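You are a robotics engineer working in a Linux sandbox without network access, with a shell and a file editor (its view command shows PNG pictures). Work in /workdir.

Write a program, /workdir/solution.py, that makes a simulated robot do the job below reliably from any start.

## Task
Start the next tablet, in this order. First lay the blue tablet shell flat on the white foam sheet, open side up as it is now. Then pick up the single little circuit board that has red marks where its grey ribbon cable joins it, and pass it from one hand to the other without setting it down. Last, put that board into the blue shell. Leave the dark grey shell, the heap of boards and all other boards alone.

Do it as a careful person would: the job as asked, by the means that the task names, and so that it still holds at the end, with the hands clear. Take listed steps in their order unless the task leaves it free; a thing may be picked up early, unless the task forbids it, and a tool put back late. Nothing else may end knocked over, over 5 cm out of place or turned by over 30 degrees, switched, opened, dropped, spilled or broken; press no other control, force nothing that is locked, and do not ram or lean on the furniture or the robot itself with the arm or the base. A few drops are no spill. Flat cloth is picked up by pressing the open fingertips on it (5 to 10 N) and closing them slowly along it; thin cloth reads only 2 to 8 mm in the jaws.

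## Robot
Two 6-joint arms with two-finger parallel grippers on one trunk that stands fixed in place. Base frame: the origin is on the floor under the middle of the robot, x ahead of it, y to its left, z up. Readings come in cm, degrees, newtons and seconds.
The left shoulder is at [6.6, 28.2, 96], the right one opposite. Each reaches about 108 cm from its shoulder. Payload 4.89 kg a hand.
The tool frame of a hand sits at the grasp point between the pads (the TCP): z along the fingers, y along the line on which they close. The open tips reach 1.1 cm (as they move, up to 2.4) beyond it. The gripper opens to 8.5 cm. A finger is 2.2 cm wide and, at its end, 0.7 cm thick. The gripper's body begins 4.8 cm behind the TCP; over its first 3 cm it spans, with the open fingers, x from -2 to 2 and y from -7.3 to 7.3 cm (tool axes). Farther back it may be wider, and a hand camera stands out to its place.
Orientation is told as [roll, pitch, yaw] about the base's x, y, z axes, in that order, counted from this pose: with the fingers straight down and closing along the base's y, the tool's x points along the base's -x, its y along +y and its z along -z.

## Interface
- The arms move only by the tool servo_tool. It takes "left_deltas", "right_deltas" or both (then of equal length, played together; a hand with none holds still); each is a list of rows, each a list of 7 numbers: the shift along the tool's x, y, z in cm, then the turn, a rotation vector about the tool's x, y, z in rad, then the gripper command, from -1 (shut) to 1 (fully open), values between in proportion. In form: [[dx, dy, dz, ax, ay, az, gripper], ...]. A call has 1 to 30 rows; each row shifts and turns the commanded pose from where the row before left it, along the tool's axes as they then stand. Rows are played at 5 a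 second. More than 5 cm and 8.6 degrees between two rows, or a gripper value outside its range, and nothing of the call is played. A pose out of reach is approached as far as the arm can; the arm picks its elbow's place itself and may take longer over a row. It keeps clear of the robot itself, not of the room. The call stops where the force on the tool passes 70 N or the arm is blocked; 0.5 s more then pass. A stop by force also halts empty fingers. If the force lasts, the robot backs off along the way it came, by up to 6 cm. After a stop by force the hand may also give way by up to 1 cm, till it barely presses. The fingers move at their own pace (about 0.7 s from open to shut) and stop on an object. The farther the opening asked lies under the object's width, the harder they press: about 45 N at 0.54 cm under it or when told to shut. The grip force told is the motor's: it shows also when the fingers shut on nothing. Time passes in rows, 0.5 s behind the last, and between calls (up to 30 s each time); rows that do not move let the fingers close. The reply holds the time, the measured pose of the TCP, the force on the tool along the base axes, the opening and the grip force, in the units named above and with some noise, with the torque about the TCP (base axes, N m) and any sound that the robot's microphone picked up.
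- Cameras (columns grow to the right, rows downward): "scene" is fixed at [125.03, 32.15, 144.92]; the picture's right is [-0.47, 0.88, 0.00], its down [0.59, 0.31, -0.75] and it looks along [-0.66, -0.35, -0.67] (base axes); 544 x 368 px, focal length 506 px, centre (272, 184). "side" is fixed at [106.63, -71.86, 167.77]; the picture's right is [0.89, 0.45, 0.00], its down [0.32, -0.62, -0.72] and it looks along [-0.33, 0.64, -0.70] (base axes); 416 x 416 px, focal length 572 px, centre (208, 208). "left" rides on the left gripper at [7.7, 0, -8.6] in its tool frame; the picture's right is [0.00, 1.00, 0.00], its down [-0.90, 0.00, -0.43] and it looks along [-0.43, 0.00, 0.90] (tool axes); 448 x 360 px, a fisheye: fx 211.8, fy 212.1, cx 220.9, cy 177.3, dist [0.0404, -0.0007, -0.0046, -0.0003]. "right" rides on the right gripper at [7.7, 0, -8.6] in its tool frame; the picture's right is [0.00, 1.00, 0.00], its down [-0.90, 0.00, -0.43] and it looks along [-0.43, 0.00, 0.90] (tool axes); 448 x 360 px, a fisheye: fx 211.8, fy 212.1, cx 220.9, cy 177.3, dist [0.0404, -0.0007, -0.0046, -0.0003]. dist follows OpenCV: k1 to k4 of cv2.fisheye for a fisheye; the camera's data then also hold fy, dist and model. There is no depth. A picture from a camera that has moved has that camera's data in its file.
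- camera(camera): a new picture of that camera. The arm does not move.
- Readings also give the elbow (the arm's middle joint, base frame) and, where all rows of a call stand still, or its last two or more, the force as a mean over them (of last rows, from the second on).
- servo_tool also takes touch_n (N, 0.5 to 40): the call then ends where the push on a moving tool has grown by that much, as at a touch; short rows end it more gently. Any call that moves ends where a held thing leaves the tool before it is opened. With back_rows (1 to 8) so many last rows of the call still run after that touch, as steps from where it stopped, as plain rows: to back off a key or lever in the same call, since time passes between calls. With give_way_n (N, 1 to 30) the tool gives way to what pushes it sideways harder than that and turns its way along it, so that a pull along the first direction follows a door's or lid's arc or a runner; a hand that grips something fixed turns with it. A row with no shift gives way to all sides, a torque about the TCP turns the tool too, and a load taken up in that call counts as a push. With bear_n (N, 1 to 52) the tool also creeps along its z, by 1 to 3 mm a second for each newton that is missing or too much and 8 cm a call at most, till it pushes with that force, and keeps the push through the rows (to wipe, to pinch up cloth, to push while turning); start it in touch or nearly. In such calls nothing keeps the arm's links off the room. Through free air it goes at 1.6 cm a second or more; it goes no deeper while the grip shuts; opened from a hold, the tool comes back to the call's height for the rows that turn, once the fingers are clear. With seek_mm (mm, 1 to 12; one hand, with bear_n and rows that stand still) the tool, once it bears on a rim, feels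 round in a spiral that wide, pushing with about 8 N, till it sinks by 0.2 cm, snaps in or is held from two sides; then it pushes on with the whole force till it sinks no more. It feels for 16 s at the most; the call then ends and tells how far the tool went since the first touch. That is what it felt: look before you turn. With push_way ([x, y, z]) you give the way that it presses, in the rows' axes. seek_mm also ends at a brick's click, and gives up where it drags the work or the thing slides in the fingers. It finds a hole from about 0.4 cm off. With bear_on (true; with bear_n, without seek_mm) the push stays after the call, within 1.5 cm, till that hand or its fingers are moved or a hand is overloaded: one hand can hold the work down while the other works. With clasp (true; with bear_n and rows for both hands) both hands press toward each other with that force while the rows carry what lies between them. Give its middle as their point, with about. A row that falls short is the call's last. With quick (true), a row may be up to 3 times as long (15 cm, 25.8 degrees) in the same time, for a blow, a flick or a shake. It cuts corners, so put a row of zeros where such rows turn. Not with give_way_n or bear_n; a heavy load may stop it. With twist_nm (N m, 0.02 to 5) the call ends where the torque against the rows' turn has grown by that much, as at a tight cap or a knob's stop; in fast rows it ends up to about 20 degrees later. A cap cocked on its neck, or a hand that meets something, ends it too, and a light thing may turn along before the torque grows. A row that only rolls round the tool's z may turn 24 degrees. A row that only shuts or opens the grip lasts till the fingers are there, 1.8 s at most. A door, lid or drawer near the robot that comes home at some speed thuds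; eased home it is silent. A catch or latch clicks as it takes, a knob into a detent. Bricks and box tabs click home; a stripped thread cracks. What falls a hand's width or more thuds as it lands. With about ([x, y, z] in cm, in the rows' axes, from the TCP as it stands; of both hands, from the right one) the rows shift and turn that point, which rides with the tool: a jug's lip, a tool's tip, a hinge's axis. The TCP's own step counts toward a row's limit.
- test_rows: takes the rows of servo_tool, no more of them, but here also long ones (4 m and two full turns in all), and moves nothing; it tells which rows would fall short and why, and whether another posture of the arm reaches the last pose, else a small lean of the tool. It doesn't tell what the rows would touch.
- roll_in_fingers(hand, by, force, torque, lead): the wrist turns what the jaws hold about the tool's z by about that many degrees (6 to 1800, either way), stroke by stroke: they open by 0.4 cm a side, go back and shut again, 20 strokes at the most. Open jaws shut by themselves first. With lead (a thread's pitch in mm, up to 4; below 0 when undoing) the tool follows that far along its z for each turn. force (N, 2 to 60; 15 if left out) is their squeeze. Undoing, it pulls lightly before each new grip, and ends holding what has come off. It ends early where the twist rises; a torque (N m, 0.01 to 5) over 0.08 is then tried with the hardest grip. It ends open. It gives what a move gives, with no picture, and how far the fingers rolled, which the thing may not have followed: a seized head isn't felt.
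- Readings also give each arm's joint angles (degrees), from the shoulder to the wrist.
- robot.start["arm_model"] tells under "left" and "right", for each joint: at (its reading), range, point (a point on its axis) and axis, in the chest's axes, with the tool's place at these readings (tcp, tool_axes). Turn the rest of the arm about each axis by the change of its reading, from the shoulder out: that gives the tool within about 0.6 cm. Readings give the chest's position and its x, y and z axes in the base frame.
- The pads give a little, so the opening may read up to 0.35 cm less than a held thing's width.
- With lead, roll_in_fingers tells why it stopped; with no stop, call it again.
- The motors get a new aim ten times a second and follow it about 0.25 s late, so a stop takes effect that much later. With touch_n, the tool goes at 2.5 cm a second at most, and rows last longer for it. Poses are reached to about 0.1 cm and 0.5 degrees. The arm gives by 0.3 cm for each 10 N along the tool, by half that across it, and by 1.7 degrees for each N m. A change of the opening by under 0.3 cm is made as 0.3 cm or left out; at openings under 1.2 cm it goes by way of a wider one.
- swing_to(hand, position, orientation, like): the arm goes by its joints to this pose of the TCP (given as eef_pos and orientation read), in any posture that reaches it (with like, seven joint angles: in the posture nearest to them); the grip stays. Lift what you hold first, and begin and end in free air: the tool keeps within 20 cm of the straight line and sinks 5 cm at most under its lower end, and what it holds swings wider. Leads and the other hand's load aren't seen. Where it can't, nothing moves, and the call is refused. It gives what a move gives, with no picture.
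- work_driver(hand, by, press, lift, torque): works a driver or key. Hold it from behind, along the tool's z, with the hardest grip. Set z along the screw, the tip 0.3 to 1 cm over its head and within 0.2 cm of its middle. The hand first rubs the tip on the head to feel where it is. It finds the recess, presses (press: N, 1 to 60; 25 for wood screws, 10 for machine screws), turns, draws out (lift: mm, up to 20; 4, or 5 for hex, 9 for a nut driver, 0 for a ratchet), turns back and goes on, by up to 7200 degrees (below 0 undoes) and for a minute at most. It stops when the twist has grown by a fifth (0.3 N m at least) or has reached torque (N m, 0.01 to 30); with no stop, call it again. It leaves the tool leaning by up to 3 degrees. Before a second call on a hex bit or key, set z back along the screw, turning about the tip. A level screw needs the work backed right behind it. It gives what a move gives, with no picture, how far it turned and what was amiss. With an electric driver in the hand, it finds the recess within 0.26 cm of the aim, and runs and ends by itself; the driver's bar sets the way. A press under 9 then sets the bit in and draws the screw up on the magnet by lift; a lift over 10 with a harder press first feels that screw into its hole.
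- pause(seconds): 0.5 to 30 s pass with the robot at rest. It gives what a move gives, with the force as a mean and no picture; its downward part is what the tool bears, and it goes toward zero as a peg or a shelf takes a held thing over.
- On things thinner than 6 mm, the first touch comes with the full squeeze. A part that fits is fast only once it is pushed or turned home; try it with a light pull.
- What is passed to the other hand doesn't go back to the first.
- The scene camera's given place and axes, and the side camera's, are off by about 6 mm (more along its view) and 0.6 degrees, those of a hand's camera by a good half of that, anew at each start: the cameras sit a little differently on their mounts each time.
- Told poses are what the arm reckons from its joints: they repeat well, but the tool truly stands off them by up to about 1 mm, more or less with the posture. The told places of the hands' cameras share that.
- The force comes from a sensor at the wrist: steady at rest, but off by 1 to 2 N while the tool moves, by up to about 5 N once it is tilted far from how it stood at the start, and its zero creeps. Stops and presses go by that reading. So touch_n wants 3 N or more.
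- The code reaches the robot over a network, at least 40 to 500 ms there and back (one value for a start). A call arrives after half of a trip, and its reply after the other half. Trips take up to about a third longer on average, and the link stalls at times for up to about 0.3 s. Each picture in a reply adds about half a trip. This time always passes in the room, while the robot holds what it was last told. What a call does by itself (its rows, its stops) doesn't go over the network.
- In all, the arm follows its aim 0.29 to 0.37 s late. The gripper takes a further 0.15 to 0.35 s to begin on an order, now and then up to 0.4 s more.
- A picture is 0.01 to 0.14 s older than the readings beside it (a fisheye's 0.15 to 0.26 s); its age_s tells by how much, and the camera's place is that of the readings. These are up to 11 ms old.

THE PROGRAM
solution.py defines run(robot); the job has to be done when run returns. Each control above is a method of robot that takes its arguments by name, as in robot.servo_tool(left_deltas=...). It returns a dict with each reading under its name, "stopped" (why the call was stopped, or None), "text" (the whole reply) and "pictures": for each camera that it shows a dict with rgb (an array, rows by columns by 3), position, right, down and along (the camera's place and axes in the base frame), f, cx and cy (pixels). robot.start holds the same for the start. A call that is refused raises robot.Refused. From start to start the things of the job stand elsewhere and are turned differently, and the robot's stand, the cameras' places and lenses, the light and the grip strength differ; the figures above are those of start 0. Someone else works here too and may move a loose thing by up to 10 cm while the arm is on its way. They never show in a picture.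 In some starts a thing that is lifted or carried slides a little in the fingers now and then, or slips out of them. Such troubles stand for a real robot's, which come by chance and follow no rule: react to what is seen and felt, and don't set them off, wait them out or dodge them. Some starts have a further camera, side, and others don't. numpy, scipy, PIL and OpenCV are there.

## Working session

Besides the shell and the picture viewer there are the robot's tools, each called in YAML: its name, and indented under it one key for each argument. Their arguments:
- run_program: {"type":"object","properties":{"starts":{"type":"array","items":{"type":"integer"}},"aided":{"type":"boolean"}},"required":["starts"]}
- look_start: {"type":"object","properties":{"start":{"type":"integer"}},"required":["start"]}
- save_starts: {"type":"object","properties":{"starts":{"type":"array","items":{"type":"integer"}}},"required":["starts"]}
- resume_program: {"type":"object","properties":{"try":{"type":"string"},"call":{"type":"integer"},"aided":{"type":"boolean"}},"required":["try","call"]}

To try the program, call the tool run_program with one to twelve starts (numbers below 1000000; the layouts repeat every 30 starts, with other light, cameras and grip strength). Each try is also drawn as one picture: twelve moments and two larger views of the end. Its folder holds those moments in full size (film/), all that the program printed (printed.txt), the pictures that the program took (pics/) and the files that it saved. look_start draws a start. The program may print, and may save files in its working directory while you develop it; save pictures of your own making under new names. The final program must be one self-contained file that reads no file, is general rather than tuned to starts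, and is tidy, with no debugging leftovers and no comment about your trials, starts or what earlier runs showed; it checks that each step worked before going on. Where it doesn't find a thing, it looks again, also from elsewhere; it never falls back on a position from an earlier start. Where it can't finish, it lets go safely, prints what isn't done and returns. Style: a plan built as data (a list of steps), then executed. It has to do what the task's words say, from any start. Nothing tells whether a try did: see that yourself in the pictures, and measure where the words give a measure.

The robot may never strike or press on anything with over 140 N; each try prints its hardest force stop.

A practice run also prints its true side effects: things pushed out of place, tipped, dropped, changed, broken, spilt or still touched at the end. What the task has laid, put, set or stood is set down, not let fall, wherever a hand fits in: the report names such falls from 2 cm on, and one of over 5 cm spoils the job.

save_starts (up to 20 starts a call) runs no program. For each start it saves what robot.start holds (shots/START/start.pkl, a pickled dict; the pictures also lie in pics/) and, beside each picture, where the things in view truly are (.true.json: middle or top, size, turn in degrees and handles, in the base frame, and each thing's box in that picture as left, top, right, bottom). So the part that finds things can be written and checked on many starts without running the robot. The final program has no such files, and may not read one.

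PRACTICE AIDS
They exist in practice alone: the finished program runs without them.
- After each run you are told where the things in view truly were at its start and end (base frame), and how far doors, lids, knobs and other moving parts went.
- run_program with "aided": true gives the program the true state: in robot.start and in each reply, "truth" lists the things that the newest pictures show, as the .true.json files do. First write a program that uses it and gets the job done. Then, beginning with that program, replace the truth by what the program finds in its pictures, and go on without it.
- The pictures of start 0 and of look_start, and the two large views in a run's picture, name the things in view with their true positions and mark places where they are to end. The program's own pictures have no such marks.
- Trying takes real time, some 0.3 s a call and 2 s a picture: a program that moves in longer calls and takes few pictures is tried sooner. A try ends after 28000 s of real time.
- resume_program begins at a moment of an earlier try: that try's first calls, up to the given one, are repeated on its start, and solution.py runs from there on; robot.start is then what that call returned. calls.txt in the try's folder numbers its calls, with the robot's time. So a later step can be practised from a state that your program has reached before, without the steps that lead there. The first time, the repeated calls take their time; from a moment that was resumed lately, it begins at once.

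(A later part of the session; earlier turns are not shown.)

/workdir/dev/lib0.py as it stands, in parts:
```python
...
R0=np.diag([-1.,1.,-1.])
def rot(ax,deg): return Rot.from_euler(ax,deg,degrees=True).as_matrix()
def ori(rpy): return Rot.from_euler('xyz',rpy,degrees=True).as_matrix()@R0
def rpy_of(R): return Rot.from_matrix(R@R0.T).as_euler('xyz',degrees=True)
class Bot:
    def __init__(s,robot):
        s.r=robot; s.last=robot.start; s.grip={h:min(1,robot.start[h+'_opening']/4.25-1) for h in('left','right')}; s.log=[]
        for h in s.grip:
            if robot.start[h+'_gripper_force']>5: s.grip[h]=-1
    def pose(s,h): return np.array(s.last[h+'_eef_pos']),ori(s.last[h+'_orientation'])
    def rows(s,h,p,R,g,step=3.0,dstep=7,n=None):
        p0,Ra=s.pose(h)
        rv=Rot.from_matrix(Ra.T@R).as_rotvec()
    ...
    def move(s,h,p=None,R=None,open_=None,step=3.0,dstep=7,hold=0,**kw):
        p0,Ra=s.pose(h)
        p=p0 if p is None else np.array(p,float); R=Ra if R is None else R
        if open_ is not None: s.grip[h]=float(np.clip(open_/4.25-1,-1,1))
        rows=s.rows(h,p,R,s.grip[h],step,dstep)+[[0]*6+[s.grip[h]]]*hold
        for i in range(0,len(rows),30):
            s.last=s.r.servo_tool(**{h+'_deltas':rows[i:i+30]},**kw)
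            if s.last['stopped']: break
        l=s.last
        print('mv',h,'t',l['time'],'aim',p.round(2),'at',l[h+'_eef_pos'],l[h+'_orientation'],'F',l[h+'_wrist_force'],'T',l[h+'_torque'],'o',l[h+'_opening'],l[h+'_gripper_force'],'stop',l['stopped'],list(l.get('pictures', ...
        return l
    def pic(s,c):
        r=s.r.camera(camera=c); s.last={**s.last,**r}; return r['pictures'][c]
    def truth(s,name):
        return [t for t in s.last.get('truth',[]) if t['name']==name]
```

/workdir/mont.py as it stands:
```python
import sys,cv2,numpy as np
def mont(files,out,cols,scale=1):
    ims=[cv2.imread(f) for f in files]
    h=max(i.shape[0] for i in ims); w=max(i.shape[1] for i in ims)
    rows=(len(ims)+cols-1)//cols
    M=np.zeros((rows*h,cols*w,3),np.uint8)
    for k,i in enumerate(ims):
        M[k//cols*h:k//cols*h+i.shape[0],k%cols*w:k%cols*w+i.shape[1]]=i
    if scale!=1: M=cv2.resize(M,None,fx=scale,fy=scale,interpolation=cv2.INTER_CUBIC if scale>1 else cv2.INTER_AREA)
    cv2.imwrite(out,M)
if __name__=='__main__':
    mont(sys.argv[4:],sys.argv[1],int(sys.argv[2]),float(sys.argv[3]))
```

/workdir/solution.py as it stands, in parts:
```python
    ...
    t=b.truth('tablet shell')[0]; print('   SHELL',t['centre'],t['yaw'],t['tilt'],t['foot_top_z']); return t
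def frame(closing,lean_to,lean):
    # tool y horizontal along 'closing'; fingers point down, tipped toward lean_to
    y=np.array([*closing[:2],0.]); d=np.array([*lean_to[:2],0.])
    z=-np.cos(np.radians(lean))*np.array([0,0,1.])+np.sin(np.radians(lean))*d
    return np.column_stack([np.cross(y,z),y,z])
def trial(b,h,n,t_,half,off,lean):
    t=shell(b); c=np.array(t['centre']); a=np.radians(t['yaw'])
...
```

```bash
cd /workdir; grep -v "o 2.01.*stop None" runs/005_start2/printed.txt | cut -c1-150 | sed 's/aim \[[^]]*\]//; s/stop None.*//' | head -48; python mont.py v/a.png 2 1 $(ls runs/005_start2/pics/*scene.png | tail -4)
```

```text
mv right t 2.6  at [69.97, 0.07, 94.98] [-0.3, 0.1, 0.2] F [-0.1, 0.2, 0.2] T [-0.03, -0.02, 0.0] o 8.51 0.0 
   SHELL [77.3, 11.8, 76.4] 92.0 0 [76.0, 76.7]
TRIAL 7.3 0 0
mv right t 8.9  at [77.58, 4.59, 78.47] [-0.2, 0.1, 2.1] F [-1.0, 0.0, 1.1] T [-0.04, -0.13, -0.01] o 2.01 0.1 stop stopped in 
mv right t 12.4  at [77.55, 4.59, 78.57] [0.2, 0.0, 2.1] F [-0.4, -0.3, -0.2] T [0.02, -0.07, -0.01] o 0.2 27.6 
   SHELL [77.3, 11.8, 76.4] 92.0 0 [76.0, 76.8]
mv right t 14.7  at [77.56, 4.56, 79.89] [0.1, 0.0, 2.1] F [-0.3, 0.1, -0.6] T [-0.06, -0.05, -0.02] o 0.2 28.1 
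   SHELL [77.3, 11.8, 77.4] 92.0 2 [76.7, 78.1]
mv right t 18.4  at [77.54, 4.68, 82.55] [0.1, 0.0, 1.6] F [-0.6, 0.1, -0.6] T [-0.06, -0.08, -0.02] o 0.2 27.5 
   SHELL [77.4, 11.9, 80.0] 91.0 3 [79.2, 80.8]
mv right t 20.1  at [77.56, 6.53, 82.43] [0.0, 0.0, 2.1] F [-0.9, -0.3, -0.6] T [0.0, -0.14, 0.0] o 0.2 27.8 
mv right t 22.9  at [77.58, 4.6, 82.48] [0.0, 0.0, 2.1] F [-0.2, 0.5, -0.6] T [-0.11, -0.02, -0.01] o 0.2 27.3 
   SHELL [77.3, 11.7, 78.9] 92.0 10 [77.3, 80.5]
mv right t 25.8  at [77.63, 4.61, 78.73] [0.1, 0.0, 2.1] F [-1.4, -0.1, 3.2] T [-0.07, -0.18, -0.01] o 0.2 27.7 
   SHELL [77.4, 11.8, 76.4] 92.0 0 [76.0, 76.7]
   SHELL [77.4, 11.8, 76.4] 92.0 0 [76.0, 76.7]
TRIAL 7.3 4 25
mv right t 34.8  at [81.62, 4.72, 78.7] [0.1, -25.0, 2.1] F [-0.4, 1.6, 2.9] T [-0.19, 0.0, -0.12] o 2.01 0.0 stop stopped in r
mv right t 38.2  at [81.59, 4.76, 78.81] [0.0, -25.1, 1.7] F [-0.9, 2.1, 1.8] T [-0.21, -0.02, -0.11] o 0.2 27.8 
   SHELL [77.4, 11.8, 76.4] 92.0 0 [76.0, 76.7]
mv right t 40.5  at [81.65, 4.66, 80.16] [-0.1, -25.1, 2.2] F [-1.1, 1.1, 1.0] T [-0.18, -0.06, -0.09] o 0.2 27.8 
   SHELL [77.5, 11.8, 77.2] 91.0 4 [76.2, 78.2]
mv right t 44.1  at [81.6, 4.72, 82.69] [-0.1, -25.1, 2.2] F [-1.0, 1.1, 0.6] T [-0.18, -0.06, -0.1] o 0.2 27.6 
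   SHELL [77.5, 11.8, 79.7] 91.0 4 [78.7, 80.7]
mv right t 45.9  at [81.63, 6.8, 82.74] [0.0, -24.5, 1.7] F [-1.2, 1.5, 0.6] T [-0.23, -0.1, -0.11] o 0.2 27.7 
mv right t 48.9  at [81.63, 4.65, 82.73] [0.2, -25.0, 2.1] F [-0.8, 1.5, 1.1] T [-0.23, 0.0, -0.12] o 0.2 27.2 
   SHELL [77.5, 11.8, 79.7] 91.0 4 [78.8, 80.7]
mv right t 51.8  at [81.65, 4.75, 78.81] [-0.2, -25.2, 2.2] F [-0.7, 1.5, 1.6] T [-0.16, 0.02, -0.14] o 0.2 28.2 
   SHELL [77.5, 11.9, 76.4] 91.0 0 [76.0, 76.7]
   SHELL [77.5, 11.9, 76.4] 91.0 0 [76.0, 76.7]
TRIAL 7.3 -9 0
mv right t 61.3  at [68.38, 18.96, 78.63] [-0.1, -0.1, 0.9] F [0.0, 0.0, 1.1] T [-0.03, -0.03, 0.0] o 2.01 0.1 stop stopped in 
mv right t 64.8  at [68.42, 18.98, 79.05] [-0.1, -0.2, 1.4] F [-0.7, -0.1, 5.7] T [-0.04, -0.05, -0.02] o 0.0 24.3 
   SHELL [77.5, 11.9, 76.4] 91.0 0 [76.0, 76.8]
mv right t 66.0  at [68.35, 18.93, 79.77] [-0.3, 0.3, 0.9] F [-0.1, 0.0, 0.1] T [0.0, -0.02, -0.02] o 0.0 27.2 stop stopped in 
   SHELL [77.5, 11.9, 76.4] 91.0 0 [76.0, 76.7]
mv right t 69.7  at [68.35, 18.93, 82.64] [-0.1, -0.2, 0.9] F [-0.3, -0.1, -0.7] T [0.01, -0.05, -0.02] o 0.0 27.6 
   SHELL [77.5, 11.9, 76.4] 91.0 0 [76.0, 76.7]
mv right t 71.5  at [68.32, 20.94, 82.66] [-0.1, -0.2, 0.9] F [-0.7, -0.1, -0.3] T [0.01, -0.11, -0.02] o 0.0 27.6 
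mv right t 74.3  at [68.45, 19.02, 82.63] [0.1, 0.5, 1.4] F [-0.4, 0.2, 0.6] T [-0.02, -0.04, -0.01] o 0.0 27.3 
   SHELL [77.5, 11.9, 76.4] 91.0 0 [76.0, 76.7]
mv right t 77.2  at [68.39, 18.89, 79.05] [-0.1, -0.1, 0.9] F [-1.8, -1.4, 7.7] T [-0.05, 0.01, -0.02] o 0.0 24.2 
   SHELL [77.5, 11.9, 76.4] 91.0 0 [76.0, 76.7]
   SHELL [77.5, 11.9, 76.4] 91.0 0 [76.0, 76.7]
TRIAL 11.8 0 0
mv right t 88.5  at [65.83, 11.75, 78.47] [-0.2, 0.0, 91.0] F [-1.0, 0.0, 0.9] T [-0.03, -0.1, 0.0] o 2.01 0.0 stop stopped in 
mv right t 91.8  at [65.8, 11.74, 78.56] [-0.2, 0.0, 91.1] F [-0.7, 0.0, 1.1] T [-0.06, -0.06, 0.03] o 0.2 27.9 
   SHELL [77.6, 11.9, 76.4] 91.0 0 [76.0, 76.8]
```

View /workdir/v/a.png

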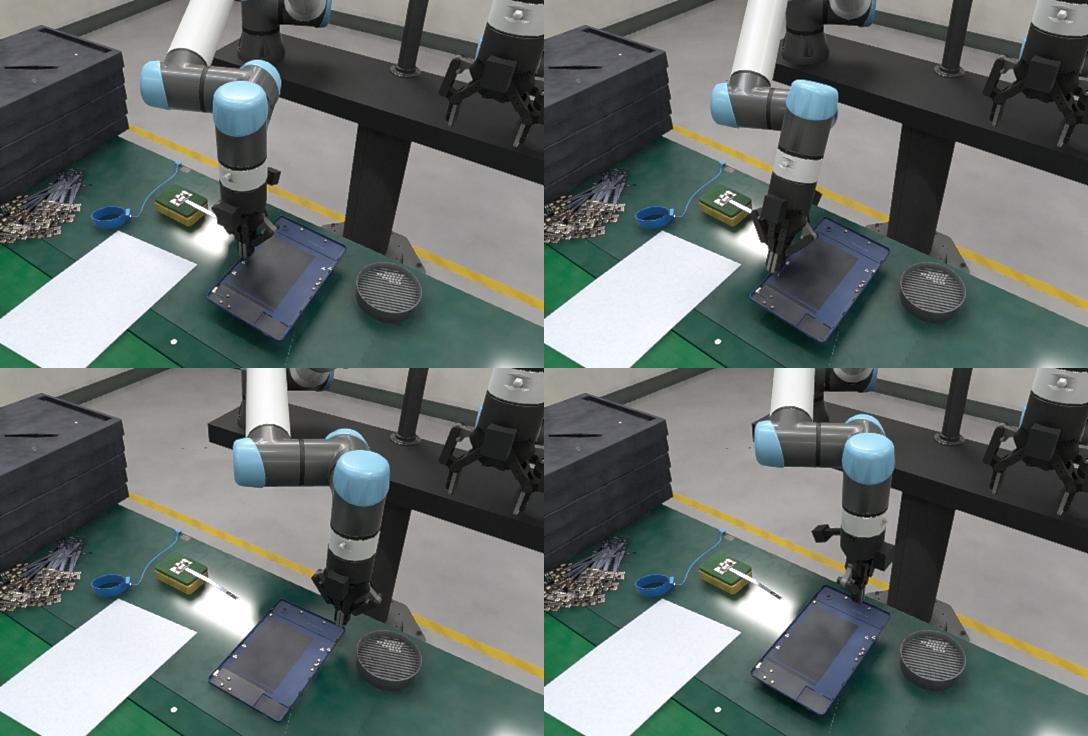

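```bash
cd /workdir
python - <<'E'
s=open('dev/lib0.py').read()
s=s.replace("print('mv'","log('mv'").replace("class Bot:","def log(*a):\n    with open('log.txt','a') as f: print(*a,file=f)\nclass Bot:")
s+='''
def frame(closing,lean_to,lean):
    y=np.array([*closing[:2],0.]); d=np.array([*lean_to[:2],0.])
    z=-np.cos(np.radians(lean))*np.array([0,0,1.])+np.sin(np.radians(lean))*d
    return np.column_stack([np.cross(y,z),y,z])
'''
open('dev/lib0.py','w').write(s)
E
cat > dev/e3.py <<'E'
def shell(b): return b.truth('tablet shell')[0]
def trial(b,h,su,sv,back=0.0):
    t=shell(b); c=np.array(t['centre']); a=np.radians(t['yaw'])
    u=np.array([np.cos(a),np.sin(a),0]); v=np.array([-u[1],u[0],0])
    long_=abs(su)>7
    d=v if long_ else u
    d=d if d@[1,-0.7,0]>0 else -d
    R=frame(np.cross([0,0,1],d),d,0)
    w=c+u*su+v*sv; w[2]=76.1
    p=w-2.39*R[:,2]
    b.move(h,p+[0,0,2.5],R,open_=1.6)
    b.move(h,p+[0,0,0.7],R)
    b.move(h,p+[0,0,-0.6],R,step=0.15,touch_n=4)
    p1,_=b.pose(h)
    r=b.move(h,None,R,open_=0,hold=3)
    o1=r[h+'_opening']; z1=r[h+'_eef_pos'][2]; f1=r[h+'_wrist_force'][2]
    r=b.move(h,p1+[0,0,3],R,step=0.5,hold=6)
    t=shell(b)
    log('RES',su,sv,'touch z',p1[2],'shut',o1,z1,f1,'lifted',r[h+'_opening'],r[h+'_gripper_force'],t['tilt'],t['foot_top_z'])
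    b.move(h,p1+[0,0,0.1],R,step=0.5)
    b.move(h,None,R,open_=1.6,hold=2)
    b.move(h,p1+[0,0,2.5],R)
def run(robot):
    b=Bot(robot)
    b.move('left',[77,12,90],ori([0,0,0]))
    for sv in (-8,-6,-4,-2,0,2,4,6,8): trial(b,'left',7.2,sv)
    for su in (4,2,0,-2,-4): trial(b,'left',su,11.7)
    for sv in (8,6,4,2,0,-2,-4,-6,-8): trial(b,'left',-7.2,sv)
    for su in (-4,-2,0,2,4): trial(b,'left',su,-11.7)
E
cat dev/lib0.py dev/e3.py > solution.py
```

```text
(no output)
```

run_program:
  starts: [2]
  aided: true

```text
start 2: the program ran to its end; ended at 383 s after 225 calls; force stops 0; side effects: none; picture: runs/006_start2/film.png
truly, at the start (base frame, cm): tablet shell middle [77.3, 11.8, 76.4], turned 92.0 degrees; foam sheet middle [97.1, -13.3, 76.0], its own corners [[81.8, -3.6, 76.1], [83.9, -22.3, 76.1], [112.4, -23.0, 75.8], [110.3, -4.2, 75.8]], 100% lying open; returned board middle [72.0, -16.0, 79.4], turned 90.0 degrees; ribbon cable middle [72.0, -11.4, 79.2], turned to 2.0 degrees (shut 0.0, open 120.0); sponge middle [72.0, -16.0, 77.6]; ribbon cable middle [72.0, -4.9, 78.5], turned to 8.3 degrees (shut 0.0, open 120.0); earth cord middle [70.8, -24.7, 76.2]; screw shaker middle [69.0, 28.5, 77.5], turned -70.0 degrees; strap snap middle [80.2, -23.2, 77.0], turned 134.0 degrees; wrist strap middle [82.8, -25.9, 77.1], its own corners [[80.4, -23.7, 76.1], [80.7, -23.4, 76.1], [80.7, -23.4, 78.2], [80.5, -23.7, 78.2]], 17% lying open; steel bracket middle [74.9, -52.4, 96.6], turned -115.0 degrees; ribbon cable middle [80.4, -38.8, 77.5], turned to -8.6 degrees (shut 0.0, open 120.0); ribbon cable middle [78.6, -40.8, 76.1], turned to -0.9 degrees (shut 0.0, open 120.0); ribbon cable middle [77.4, -42.6, 76.7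], turned to -0.7 degrees (shut 0.0, open 120.0); charging board middle [85.1, -35.6, 76.3], turned -135.0 degrees; ribbon cable middle [81.9, -38.9, 76.2], turned to 0.5 degrees (shut 0.0, open 120.0)
truly, at the end (base frame, cm): tablet shell middle [78.8, 11.3, 76.4], turned 93.0 degrees; foam sheet middle [97.1, -13.3, 76.0], its own corners [[81.8, -3.6, 76.1], [83.9, -22.3, 76.1], [112.4, -23.0, 75.8], [110.3, -4.2, 75.8]], 100% lying open; returned board middle [72.0, -16.0, 79.4], turned 90.0 degrees; emergency stop middle [93.1, 36.5, 84.6], slid to 0.0 (shut 0.0, open 0.6); screw shaker middle [69.0, 28.5, 77.5], turned -70.0 degrees; ribbon cable middle [72.0, -4.9, 78.5], turned to 8.3 degrees (shut 0.0, open 120.0); belt stop button middle [92.5, 44.7, 82.2], slid to -0.0 (shut 0.0, open 0.4); belt speed dial middle [98.9, 43.5, 82.5], turned to 0.0 degrees (shut 0.0, open 90.0); ribbon cable middle [72.0, -11.4, 79.2], turned to 2.0 degrees (shut 0.0, open 120.0); sponge middle [72.0, -16.0, 77.6]; earth cord middle [70.8, -24.7, 76.2]; belt start button middle [92.5, 49.7, 82.2], slid to -0.0 (shut 0.0, open 0.4); strap snap middle [80.2, -23.2, 77.0], turned 134.0 degrees; belt mains switch middle [98.9, 49.7, 82.5], turned to 90.0 degrees (shut 0.0, open 90.0); wrist strap middle [82.8, -25.9, 77.1], its own corners [[80.4, -23.7, 76.1], [80.7, -23.4, 76.1], [80.7, -23.4, 78.2], [80.5, -23.7, 78.2]], 17% lying open; steel bracket middle [74.9, -52.4, 96.6], turned -115.0 degrees
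truly, parts that move: ribbon cable turns from 0 (shut) to 120 (open) degrees: 2 at the start, 2 to 2 on the way, 2 at the end; ribbon cable turns from 0 (shut) to 120 (open) degrees: 8.3 at the start, 8.3 to 8.3 on the way, 8.3 at the end; ribbon cable turns from 0 (shut) to 120 (open) degrees: -8.6 at the start, -8.6 to -8.6 on the way, -8.6 at the end; ribbon cable turns from 0 (shut) to 120 (open) degrees: -0.9 at the start, -0.9 to -0.9 on the way, -0.9 at the end; ribbon cable turns from 0 (shut) to 120 (open) degrees: -0.7 at the start, -0.7 to -0.7 on the way, -0.7 at the end; ribbon cable turns from 0 (shut) to 120 (open) degrees: 0.5 at the start, 0.5 to 0.5 on the way, 0.5 at the end; emergency stop slides from 0 (shut) to 6 (open) mm: 0 at the start, 0 to 0 on the way, 0 at the end; belt stop button slides from 0 (shut) to 4 (open) mm: -0 at the start, -0 to -0 on the way, -0 at the end
```

```bash
cd /workdir; d=$(ls -d runs/* | tail -1); ls $d; grep RES $d/log.txt
```

```text
calls.txt
film
film.png
log.txt
pics
printed.txt
solution.py
RES 7.2 -8 touch z 78.89 shut 0.0 79.08 3.7 lifted 0.0 26.8 0 [76.0, 76.7]
RES 7.2 -6 touch z 78.48 shut 0.43 78.49 0.8 lifted 0.43 30.5 2 [78.5, 79.7]
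RES 7.2 -4 touch z 78.51 shut 0.4 78.5 0.4 lifted 0.43 30.6 2 [78.6, 79.8]
RES 7.2 -2 touch z 78.52 shut 0.4 78.52 0.7 lifted 0.43 30.9 1 [78.6, 79.8]
RES 7.2 0 touch z 78.82 shut 0.2 78.85 0.2 lifted 0.0 27.4 0 [76.0, 76.7]
RES 7.2 2 touch z 78.83 shut 0.0 79.07 5.3 lifted 0.0 27.0 0 [76.0, 76.7]
RES 7.2 4 touch z 78.73 shut 0.43 78.74 0.4 lifted 0.0 27.5 0 [76.0, 76.7]
RES 7.2 6 touch z 78.75 shut 0.4 78.76 0.5 lifted 0.0 27.3 0 [76.0, 76.7]
RES 7.2 8 touch z 78.7 shut 0.4 78.7 0.5 lifted 0.43 30.9 4 [77.9, 79.8]
RES 4 11.7 touch z 78.82 shut 0.2 78.84 1.4 lifted 0.0 28.0 0 [76.0, 76.7]
RES 2 11.7 touch z 78.83 shut 0.2 78.87 0.7 lifted 0.2 27.3 7 [76.0, 79.7]
RES 0 11.7 touch z 78.52 shut 0.2 78.53 0.4 lifted 0.2 27.6 5 [77.0, 79.8]
RES -2 11.7 touch z 78.84 shut 0.2 78.86 1.0 lifted 0.0 27.2 0 [76.0, 76.7]
RES -4 11.7 touch z 78.75 shut 0.2 78.74 0.4 lifted 0.2 27.7 7 [76.0, 79.8]
RES -7.2 8 touch z 78.83 shut 0.0 79.08 4.5 lifted 0.0 27.0 0 [76.0, 76.7]
RES -7.2 6 touch z 78.81 shut 0.0 79.05 6.7 lifted 0.0 27.1 0 [76.0, 76.7]
RES -7.2 4 touch z 78.51 shut 0.43 78.52 0.5 lifted 0.43 30.4 2 [78.5, 79.7]
RES -7.2 2 touch z 78.51 shut 0.43 78.52 0.0 lifted 0.43 30.5 2 [78.5, 79.7]
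RES -7.2 0 touch z 78.49 shut 0.2 78.5 0.7 lifted 0.2 27.9 2 [78.3, 79.8]
RES -7.2 -2 touch z 78.71 shut 0.4 78.73 0.3 lifted 0.0 27.4 0 [76.0, 76.7]
RES -7.2 -4 touch z 78.71 shut 0.4 78.73 0.5 lifted 0.2 27.6 8 [76.8, 79.8]
RES -7.2 -6 touch z 78.74 shut 0.43 78.75 0.3 lifted 0.0 27.5 0 [76.0, 76.7]
RES -7.2 -8 touch z 78.5 shut 0.56 78.51 0.6 lifted 0.0 27.3 0 [76.0, 76.7]
RES -4 -11.7 touch z 78.83 shut 0.2 78.83 0.2 lifted 0.2 27.6 7 [76.0, 79.8]
RES -2 -11.7 touch z 78.83 shut 0.0 79.06 4.2 lifted 0.0 27.1 0 [76.0, 76.7]
RES 0 -11.7 touch z 78.48 shut 0.2 78.49 0.0 lifted 0.2 27.8 4 [77.4, 79.7]
RES 2 -11.7 touch z 78.88 shut 0.2 78.89 0.5 lifted 0.0 27.5 0 [76.0, 76.7]
RES 4 -11.7 touch z 78.49 shut 0.2 78.51 1.0 lifted 0.2 27.9 3 [77.7, 79.8]
```

```bash
cd /workdir
cat > dev/e4.py <<'E'
def board(b,tag=''):
    t=b.truth('returned board'); s=b.truth('sponge')
    log('BOARD',tag,[(x['centre'],x['yaw'],x['tilt'],x['foot_top_z']) for x in t],[x['centre'] for x in s],[x['now'] for x in b.truth('ribbon cable')][:2])
    return t[0] if t else None
def reach(o): return 2.4-(5.715-np.sqrt(5.715**2-(o/2-0.6)**2))
def hd(deg): return np.array([np.cos(np.radians(deg)),np.sin(np.radians(deg)),0])
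def run(robot):
    b=Bot(robot); Z=np.array([0,0,1.])
    t=board(b); c=np.array(t['centre']); er=hd(t['yaw']); el=np.cross(er,Z)
    RA=np.column_stack([el,np.cross(-Z,el),-Z])
    pa=c+el*1.95; pa[2]=79.2+reach(2.6)-0.15
    b.move('right',[66,-11,95],rot('z',90)@R0)
    b.move('right',pa+[0,0,6],RA,open_=4.0)
    b.pic('right')
    b.move('right',pa+[0,0,1],RA)
    b.move('right',pa,RA,step=0.3,hold=2); board(b,'down')
    b.move('right',None,RA,open_=0,hold=3); board(b,'shut'); b.pic('right')
    b.move('right',pa+[0,0,2],RA,step=0.5); t=board(b,'up'); b.pic('right')
    Q=rot('z',-65); H=np.array([88,-4,80.5])
    c=np.array([c[0],c[1],79.3])
    b.move('right',H+Q@(pa-c)+[0,0,1],Q@RA,step=2)
    b.move('right',H+Q@(pa-c),Q@RA); t=board(b,'there'); b.pic('right')
    l=Q@el
    RB=frame(np.cross(Z,l),l,65)
    corner=H+l*-0.95+Z*-0.65
    pb=corner-reach(2.6)*RB[:,2]+1.1*RB[:,0]
    log(RB.round(2))
    b.move('left',pb-12*RB[:,2]+[0,0,4],RB,open_=4.2)
    b.pic('left');b.pic('scene')
    b.move('left',pb-3*RB[:,2],RB,touch_n=8)
    b.pic('left')
    b.move('left',pb,RB,step=0.5,touch_n=5); board(b,'B in')
    b.pic('left');b.pic('right');b.pic('scene');b.pic('side')
    b.move('left',None,RB,open_=0,hold=3); board(b,'B shut')
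    b.move('right',None,Q@RA,open_=4.0,hold=3); board(b,'A open')
    p,_=b.pose('right')
    b.move('right',p+l*2+[0,0,3],Q@RA,step=1); board(b,'A off')
    b.move('right',[75,-20,100],Q@RA);b.pic('left')
    T=Rot.from_rotvec(np.cross(Z,l)*np.radians(12)).as_matrix()
    b.move('left',H+T@(pb-H),T@RB); board(b,'tilt')
    b.move('left',H+T@(pb-H)-[0,0,2.5],T@RB); board(b,'low')
    b.move('left',H+T@(pb-H)-[0,0,5],T@RB,step=0.2,touch_n=4); board(b,'touch');b.pic('scene');b.pic('side')
    b.move('left',None,T@RB,open_=3.8,hold=3); board(b,'open')
    p,_=b.pose('left')
    b.move('left',p+[0,0,4],T@RB,step=1); board(b,'off');b.pic('left')
E
cat dev/lib0.py dev/e4.py > solution.py
```

```text
(no output)
```

run_program:
  starts: [0]
  aided: true

```text
start 0: the program ran to its end; ended at 43 s after 35 calls; force stops 0; side effects: none; picture: runs/007_start0/film.png
truly, at the start (base frame, cm): tablet shell middle [68.5, 9.0, 76.4], turned -163.0 degrees; foam sheet middle [97.1, -8.3, 76.0], its own corners [[81.8, 1.4, 76.1], [83.9, -17.3, 76.1], [112.4, -18.0, 75.8], [110.3, 0.8, 75.8]], 100% lying open; returned board middle [72.0, -11.0, 79.4], turned 90.0 degrees; screw shaker middle [69.0, 33.5, 77.5], turned -70.0 degrees; earth cord middle [70.8, -19.7, 76.2]; sponge middle [72.0, -11.0, 77.6]; ribbon cable middle [72.0, -6.4, 79.2], turned to 2.0 degrees (shut 0.0, open 120.0); emergency stop middle [93.1, 41.5, 84.6], slid to 0.0 (shut 0.0, open 0.6); ribbon cable middle [72.0, 0.1, 78.5], turned to 8.3 degrees (shut 0.0, open 120.0); strap snap middle [80.2, -18.2, 77.0], turned 134.0 degrees; belt stop button middle [92.5, 49.7, 82.2], slid to -0.0 (shut 0.0, open 0.4); steel bracket middle [74.9, -47.4, 96.6], turned -115.0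 degrees; wrist strap middle [82.8, -20.9, 77.1], its own corners [[80.4, -18.7, 76.1], [80.7, -18.4, 76.1], [80.7, -18.4, 78.2], [80.5, -18.7, 78.2]], 17% lying open; tweezer leg middle [71.5, -52.4, 96.9], turned to -0.0 degrees (shut 0.0, open 3.0); belt start button middle [92.5, 54.7, 82.2], slid to -0.0 (shut 0.0, open 0.4); ribbon cable middle [80.4, -33.8, 77.5], turned to -8.6 degrees (shut 0.0, open 120.0)
truly, at the end (base frame, cm): tablet shell middle [68.5, 9.0, 76.4], turned -163.0 degrees; foam sheet middle [97.7, -8.0, 76.0], its own corners [[82.5, 1.9, 76.1], [84.4, -16.9, 76.1], [112.9, -17.8, 75.8], [111.0, 1.0, 75.8]], 100% lying open; returned board middle [72.0, -11.2, 79.4], turned 89.0 degrees; ribbon cable middle [72.1, -0.1, 78.4], turned to 11.1 degrees (shut 0.0, open 120.0); ribbon cable middle [72.0, -6.6, 79.2], turned to 1.9 degrees (shut 0.0, open 120.0); sponge middle [72.0, -11.1, 77.6]; strap snap middle [80.2, -18.2, 77.0], turned 134.0 degrees; wrist strap middle [82.8, -20.9, 77.1], its own corners [[80.4, -18.7, 76.1], [80.7, -18.4, 76.1], [80.7, -18.4, 78.2], [80.5, -18.7, 78.2]], 17% lying open; earth cord middle [70.8, -19.7, 76.2]; ribbon cable middle [80.4, -33.8, 77.5], turned to -8.6 degrees (shut 0.0, open 120.0); steel bracket middle [74.9, -47.4, 96.6], turned -115.0 degrees; charging board middle [86.8, -31.2, 77.7], turned -137.0 degrees; charging board middle [85.1, -30.6, 76.3], turned -135.0 degrees; ribbon cable middle [84.0, -32.0, 76.1], turned to -0.2 degrees (shut 0.0, open 120.0); ribbon cable middle [83.5, -34.3, 77.2], turned to -3.5 degrees (shut 0.0, open 120.0); ribbon cable middle [81.9, -33.9, 76.2], turned to 0.5 degrees (shut 0.0, open 120.0)
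truly, parts that move: ribbon cable turns from 0 (shut) to 120 (open) degrees: 2 at the start, 2 to 2.1 on the way, 2.1 at the end; emergency stop slides from 0 (shut) to 6 (open) mm: 0 at the start, 0 to 0 on the way, 0 at the end; ribbon cable turns from 0 (shut) to 120 (open) degrees: 8.3 at the start, 8.3 to 8.7 on the way, 8.7 at the end; belt stop button slides from 0 (shut) to 4 (open) mm: -0 at the start, -0 to -0 on the way, -0 at the end; tweezer leg turns from 0 (shut) to 3 (open) degrees: -0 at the start, -0 to -0 on the way, -0 at the end; belt start button slides from 0 (shut) to 4 (open) mm: -0 at the start, -0 to -0 on the way, -0 at the end; ribbon cable turns from 0 (shut) to 120 (open) degrees: -8.6 at the start, -8.6 to -8.6 on the way, -8.6 at the end; ribbon cable turns from 0 (shut) to 120 (open) degrees: 0.5 at the start, 0.5 to 0.5 on the way, 0.5 at the end
```

```bash
cd /workdir; d=$(ls -d runs/* | tail -1); cut -c1-220 $d/log.txt | sed 's/stop None.*//; s/T \[[^]]*\]//'; python mont.py v/a.png 4 0.85 $(ls $d/pics/*.png | grep -v 000_ | tail -n +3 | head -12)
```

```text
BOARD  [([72.0, -11.0, 79.4], 90.0, 0, [79.2, 79.5])] [[72.0, -11.0, 77.6]] [2.0, 8.3]
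mv right t 3.3 aim [ 66. -11.  95.] at [66.07, -10.97, 94.95] [0.2, 0.2, 90.0] F [-0.6, 0.4, 0.5]  o 8.52 0.1 
mv right t 6.7 aim [ 73.95 -11.    87.41] at [73.97, -10.97, 87.44] [-0.2, -0.1, 180.0] F [-0.8, -0.5, 0.0]  o 4.04 0.0 
mv right t 8.0 aim [ 73.95 -11.    82.41] at [73.92, -11.01, 82.42] [0.0, 0.2, 179.9] F [-0.1, -0.1, 0.1]  o 4.04 0.0 
mv right t 10.0 aim [ 73.95 -11.    81.41] at [73.94, -11.01, 81.41] [0.0, 0.2, 179.9] F [-0.1, -0.2, 0.9]  o 4.04 0.1 
BOARD down [([72.0, -11.0, 79.4], 90.0, 0, [79.2, 79.5])] [[72.0, -11.0, 77.6]] [2.1, 8.7]
mv right t 11.5 aim [ 73.94 -11.01  81.41] at [73.97, -11.04, 81.55] [0.0, 0.1, 179.9] F [-0.4, -0.2, 3.5]  o 0.0 34.7 
BOARD shut [([72.0, -11.2, 79.2], 90.0, 4, [78.9, 79.5])] [[72.0, -11.1, 77.6]] [-3.9, 11.1]
mv right t 12.8 aim [ 73.95 -11.    83.41] at [73.99, -11.05, 82.9] [0.0, 0.1, 179.9] F [-0.2, -0.4, 0.0]  o 0.0 33.1 stop stopped in row 4 (right hand): the held thing left the tool; the commanded po
BOARD up [([72.0, -11.2, 79.4], 89.0, 0, [79.2, 79.5])] [[72.0, -11.1, 77.6]] [1.9, 11.1]
mv right t 15.6 aim [88.82 -5.77 83.61] at [88.77, -5.78, 83.55] [0.3, -0.1, 115.1] F [-0.5, -1.1, 0.0]  o 0.0 33.2 
mv right t 16.6 aim [88.82 -5.77 82.61] at [88.82, -5.73, 82.69] [-0.3, -0.1, 115.1] F [-0.8, -0.6, 0.7]  o 0.0 32.8 
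BOARD there [([72.0, -11.2, 79.4], 89.0, 0, [79.2, 79.5])] [[72.0, -11.1, 77.6]] [1.9, 11.1]
[[-0.18  0.91  0.38]
 [ 0.38  0.42 -0.82]
 [-0.91  0.   -0.42]]
mv left t 20.0 aim [81.9   9.08 88.92] at [81.84, 9.05, 88.91] [0.2, -64.7, -65.0] F [-2.5, 1.3, -1.4]  o 4.2 0.1 
mv left t 25.6 aim [85.35  1.68 81.12] at [85.5, 1.78, 82.04] [0.8, -65.7, -66.0] F [-2.6, 1.7, -1.6]  o 4.2 0.1 
mv left t 27.7 aim [86.5  -0.78 79.85] at [85.58, 0.79, 82.89] [1.4, -65.6, -66.3] F [-2.4, 1.3, -2.4]  o 4.2 0.1 stop stopped in row 4 (left hand): the arm was blocked (forearm on something outside)
BOARD B in [([72.0, -11.2, 79.4], 89.0, 0, [79.2, 79.5])] [[72.0, -11.1, 77.6]] [11.1, 1.9]
mv left t 29.8 aim [85.58  0.79 82.89] at [85.58, 0.79, 82.92] [0.4, -65.2, -65.4] F [-2.4, 1.4, -1.6]  o 0.0 32.0 
BOARD B shut [([72.0, -11.2, 79.4], 89.0, 0, [79.2, 79.5])] [[72.0, -11.1, 77.6]] [11.1, 1.9]
mv right t 31.3 aim [88.82 -5.76 82.62] at [88.83, -5.75, 82.61] [0.2, -0.1, 115.1] F [-0.6, -1.0, 0.0]  o 4.0 0.1 
BOARD A open [([72.0, -11.2, 79.4], 89.0, 0, [79.2, 79.5])] [[72.0, -11.1, 77.6]] [11.1, 1.9]
mv right t 33.2 aim [89.68 -7.56 85.61] at [89.69, -7.58, 85.69] [-0.3, -0.1, 115.1] F [-1.2, -0.3, 0.4]  o 4.0 0.1 
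BOARD A off [([72.0, -11.2, 79.4], 89.0, 0, [79.2, 79.5])] [[72.0, -11.1, 77.6]] [11.1, 1.9]
mv right t 35.7 aim [ 75. -20. 100.] at [74.94, -19.94, 100.0] [-0.1, -0.1, 114.6] F [-0.1, -0.5, 0.0]  o 4.0 0.1 
mv left t 37.2 aim [86.47 -0.73 80.6 ] at [86.49, -0.77, 80.58] [-0.5, -52.8, -64.6] F [-1.7, 1.1, -1.0]  o 0.0 31.9 
BOARD tilt [([72.0, -11.2, 79.4], 89.0, 0, [79.2, 79.5])] [[72.0, -11.1, 77.6]] [11.1, 1.9]
mv left t 38.1 aim [86.47 -0.73 78.1 ] at [86.46, -0.65, 78.5] [0.7, -53.1, -65.5] F [-3.3, 0.3, 5.5]  o 0.0 32.2 
BOARD low [([72.0, -11.2, 79.4], 89.0, 0, [79.2, 79.5])] [[72.0, -11.1, 77.6]] [11.1, 1.9]
mv left t 39.4 aim [86.47 -0.73 75.6 ] at [86.46, -0.64, 78.53] [0.8, -53.4, -65.7] F [-2.3, 0.5, 0.1]  o 0.0 32.4 stop stopped in row 3 (left hand): the force on the tool changed by as much as was 
BOARD touch [([72.0, -11.2, 79.4], 89.0, 0, [79.2, 79.5])] [[72.0, -11.1, 77.6]] [11.1, 1.9]
mv left t 41.2 aim [86.46 -0.64 78.53] at [86.45, -0.65, 78.47] [-0.6, -52.6, -64.1] F [-1.8, 0.8, 0.7]  o 3.8 0.2 
BOARD open [([72.0, -11.2, 79.4], 89.0, 0, [79.2, 79.5])] [[72.0, -11.1, 77.6]] [11.1, 1.9]
mv left t 42.7 aim [86.45 -0.65 82.47] at [86.45, -0.62, 82.45] [0.2, -53.0, -65.2] F [-1.7, 0.8, -1.5]  o 3.8 0.1 
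BOARD off [([72.0, -11.2, 79.4], 89.0, 0, [79.2, 79.5])] [[72.0, -11.1, 77.6]] [11.1, 1.9]
```

View /workdir/v/a.png

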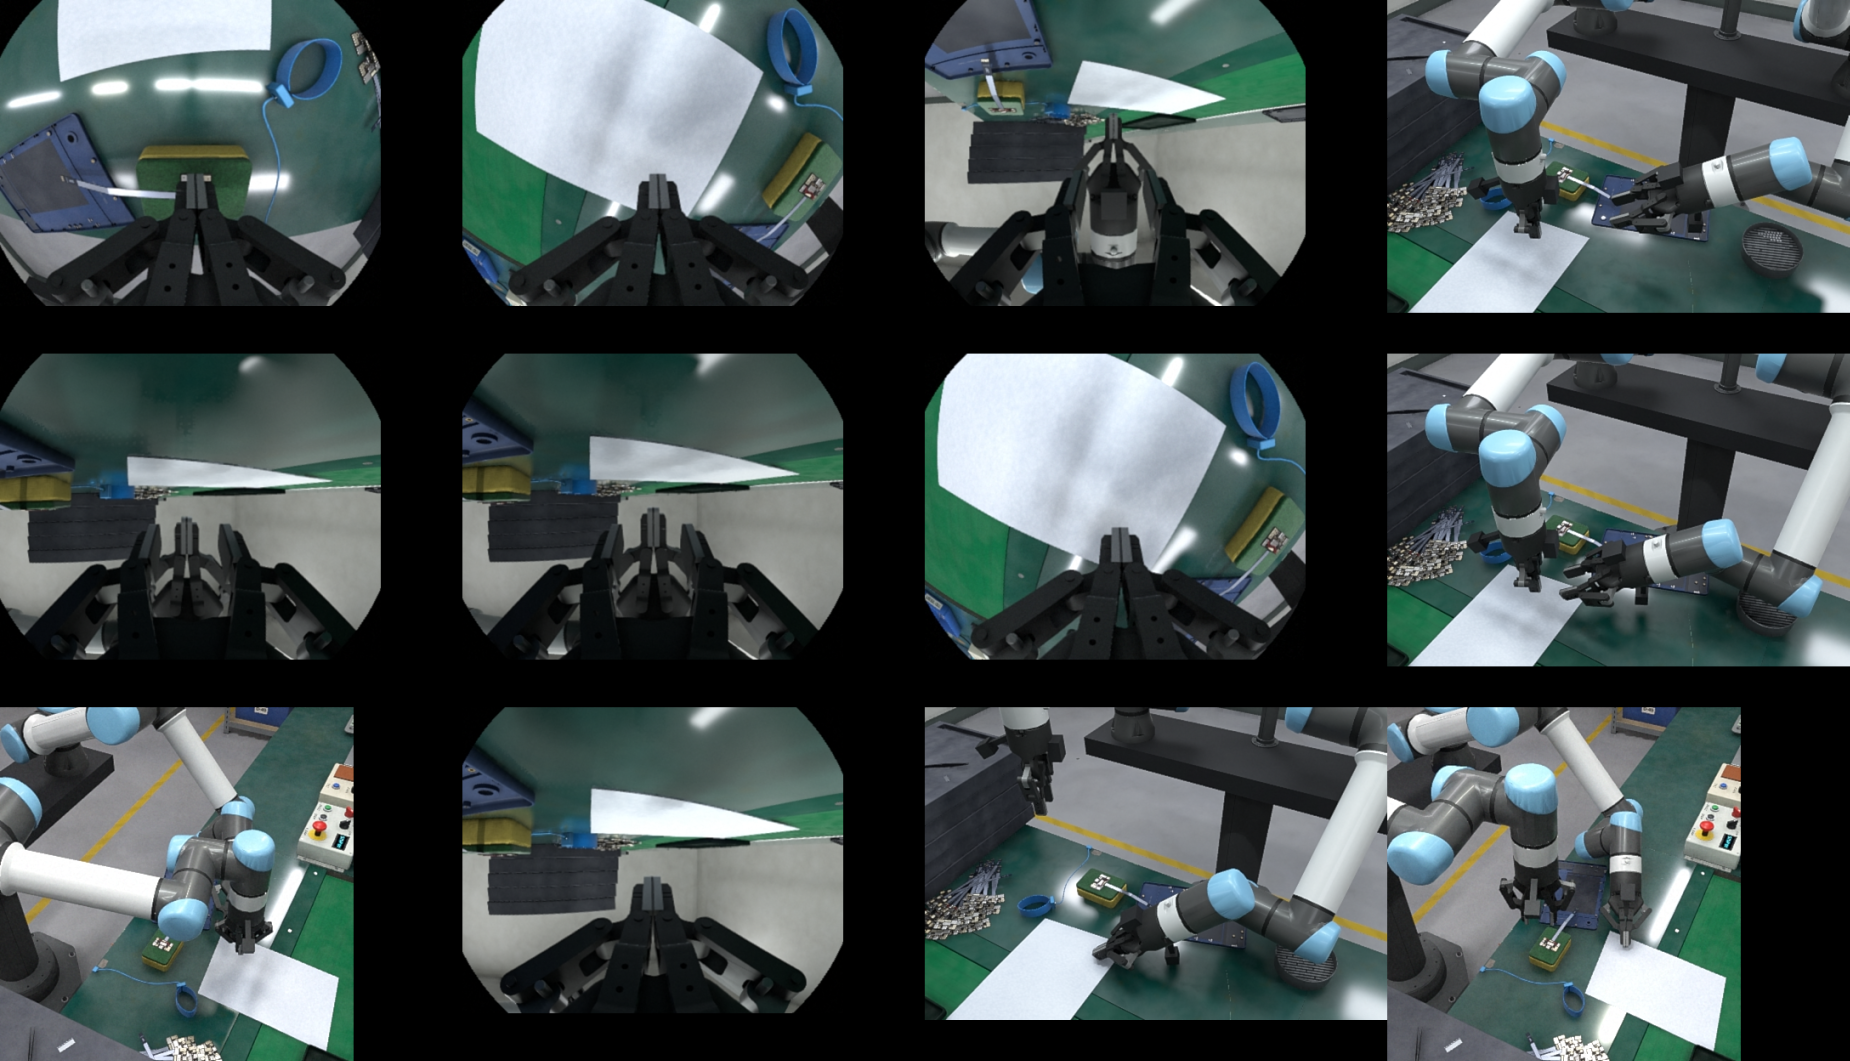

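```bash
cd /workdir
cat >> dev/lib0.py <<'E'
Z=np.array([0,0,1.])
def board(b,tag=''):
    t=b.truth('returned board'); s=b.truth('sponge')
    log('BOARD',tag,[(x['centre'],x['yaw'],x['tilt'],x['foot_top_z']) for x in t],[x['centre'] for x in s],sorted([x['now'] for x in b.truth('ribbon cable')][:2]),'o',b.last['right_opening'],b.last['left_opening'],'z',b.last['right_eef_pos'][2],'F',b.last['right_wrist_force'],b.last['left_wrist_force'])
    return t[0] if t else None
def reach(o): return 2.4-(5.715-np.sqrt(5.715**2-(o/2-0.6)**2))
def hd(deg): return np.array([np.cos(np.radians(deg)),np.sin(np.radians(deg)),0])
E
cat > dev/e5.py <<'E'
def pick(b,depth,off=1.95,lean=0,short=False,open_=3.6,bench=False,keep=False,press=0):
    t=board(b,'=== depth %s off %s lean %s short %s bench %s press %s'%(depth,off,lean,short,bench,press)); c=np.array(t['centre']); er=hd(t['yaw']); el=np.cross(er,Z)
    if short: el=-er; open_+=1.8
    RA=frame(np.cross(Z,-el),-el,lean)
    w=c+el*off; w[2]=t['foot_top_z'][0]-depth
    pa=w-reach(4.4 if short else 2.6)*RA[:,2]
    b.move('right',pa+[0,0,3],RA,open_=open_)
    b.move('right',pa+[0,0,1],RA)
    if bench:
        b.move('right',pa-[0,0,0.5],RA,step=0.15,touch_n=4); pa=b.pose('right')[0]
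        if press: b.move('right',pa-[0,0,press],RA,hold=1)
    else: b.move('right',pa,RA,step=0.3,hold=2)
    board(b,'down')
    b.move('right',None,RA,open_=0,hold=3); board(b,'shut')
    b.move('right',pa+[0,0,2.5],RA,step=0.5,hold=3); t=board(b,'up'); b.pic('right')
    if keep: return pa,RA
    b.move('right',pa+[0,0,0 if bench else depth],RA,step=0.5)
    b.move('right',None,RA,open_=open_,hold=3)
    b.move('right',pa+[0,0,3],RA); board(b,'back')
def run(robot):
    b=Bot(robot)
    b.move('right',[66,-11,95],rot('z',90)@R0)
    pick(b,0.6); pick(b,0.45); pick(b,0.3); pick(b,0.55,lean=12)
    pa,RA=pick(b,0.6,keep=True)
    b.move('right',pa+[8,10,3],rot('z',-30)@RA)
    b.move('right',pa+[8,10,-2],rot('z',-30)@RA)
    b.move('right',pa+[8,10,-4],rot('z',-30)@RA,step=0.2,touch_n=4); board(b,'bench')
    b.move('right',None,None,open_=4,hold=3)
    b.move('right',pa+[8,10,3]); board(b,'bench')
    pick(b,0,bench=True); pick(b,0,bench=True,press=0.3); pick(b,0,off=0,short=True,bench=True); pick(b,0,off=0,short=True,bench=True,press=0.3)
E
cat dev/lib0.py dev/e5.py > solution.py
```

```text
(no output)
```

run_program:
  starts: [0]
  aided: true

```text
start 0: the program ran to its end; ended at 127 s after 86 calls; force stops 0; side effects: none; picture: runs/008_start0/film.png
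truly, at the start (base frame, cm): tablet shell middle [68.5, 9.0, 76.4], turned -163.0 degrees; foam sheet middle [97.1, -8.3, 76.0], its own corners [[81.8, 1.4, 76.1], [83.9, -17.3, 76.1], [112.4, -18.0, 75.8], [110.3, 0.8, 75.8]], 100% lying open; returned board middle [72.0, -11.0, 79.4], turned 90.0 degrees; screw shaker middle [69.0, 33.5, 77.5], turned -70.0 degrees; earth cord middle [70.8, -19.7, 76.2]; sponge middle [72.0, -11.0, 77.6]; ribbon cable middle [72.0, -6.4, 79.2], turned to 2.0 degrees (shut 0.0, open 120.0); emergency stop middle [93.1, 41.5, 84.6], slid to 0.0 (shut 0.0, open 0.6); ribbon cable middle [72.0, 0.1, 78.5], turned to 8.3 degrees (shut 0.0, open 120.0); strap snap middle [80.2, -18.2, 77.0], turned 134.0 degrees; belt stop button middle [92.5, 49.7, 82.2], slid to -0.0 (shut 0.0, open 0.4); steel bracket middle [74.9, -47.4, 96.6], turned -115.0 degrees; wrist strap middle [82.8, -20.9, 77.1], its own corners [[80.4, -18.7, 76.1], [80.7, -18.4, 76.1], [80.7, -18.4, 78.2], [80.5, -18.7, 78.2]], 17% lying open; tweezer leg middle [71.5, -52.4, 96.9], turned to -0.0 degrees (shut 0.0, open 3.0); belt start button middle [92.5, 54.7, 82.2], slid to -0.0 (shut 0.0, open 0.4); ribbon cable middle [80.4, -33.8, 77.5], turned to -8.6 degrees (shut 0.0, open 120.0)
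truly, at the end (base frame, cm): tablet shell middle [73.4, 10.6, 76.4], turned -149.0 degrees; foam sheet middle [99.9, -6.5, 76.0], its own corners [[86.2, 5.2, 76.1], [85.6, -13.6, 76.1], [113.7, -18.2, 75.8], [114.3, 0.6, 75.8]], 100% lying open; returned board middle [79.6, -3.2, 76.2], turned 57.0 degrees; ribbon cable middle [82.1, 0.6, 76.5], turned to -7.1 degrees (shut 0.0, open 120.0); sponge middle [71.9, -10.8, 77.6]; ribbon cable middle [85.7, 6.1, 76.8], turned to 10.0 degrees (shut 0.0, open 120.0); strap snap middle [80.2, -18.2, 77.0], turned 134.0 degrees; wrist strap middle [82.8, -20.9, 77.1], its own corners [[80.4, -18.7, 76.1], [80.7, -18.4, 76.1], [80.7, -18.4, 78.2], [80.5, -18.7, 78.2]], 17% lying open; earth cord middle [70.8, -19.7, 76.2]; screw shaker middle [69.0, 33.5, 77.5], turned -70.0 degrees; charging board middle [87.8, -29.3, 76.2], turned -145.0 degrees; charging board middle [85.1, -30.6, 76.3], turned -135.0 degrees; charging board middle [91.9, -28.3, 76.1], turned -128.0 degrees; charging board middle [86.8, -31.2, 77.7], turned -137.0 degrees; charging board middle [87.8, -30.8, 76.9], turned -141.0 degrees; charging board middle [90.7, -30.4, 76.5], turned -138.0 degrees
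truly, parts that move: ribbon cable turns from 0 (shut) to 120 (open) degrees: 2 at the start, 1.9 to 2 on the way, 1.9 at the end; emergency stop slides from 0 (shut) to 6 (open) mm: 0 at the start, 0 to 0 on the way, 0 at the end; ribbon cable turns from 0 (shut) to 120 (open) degrees: 8.3 at the start, 8.3 to 9.2 on the way, 9.2 at the end; belt stop button slides from 0 (shut) to 4 (open) mm: -0 at the start, -0 to -0 on the way, -0 at the end; tweezer leg turns from 0 (shut) to 3 (open) degrees: -0 at the start, -0 to -0 on the way, -0 at the end; belt start button slides from 0 (shut) to 4 (open) mm: -0 at the start, -0 to -0 on the way, -0 at the end; ribbon cable turns from 0 (shut) to 120 (open) degrees: -8.6 at the start, -8.6 to -8.6 on the way, -8.6 at the end; ribbon cable turns from 0 (shut) to 120 (open) degrees: 0.5 at the start, 0.5 to 0.5 on the way, 0.5 at the end
```

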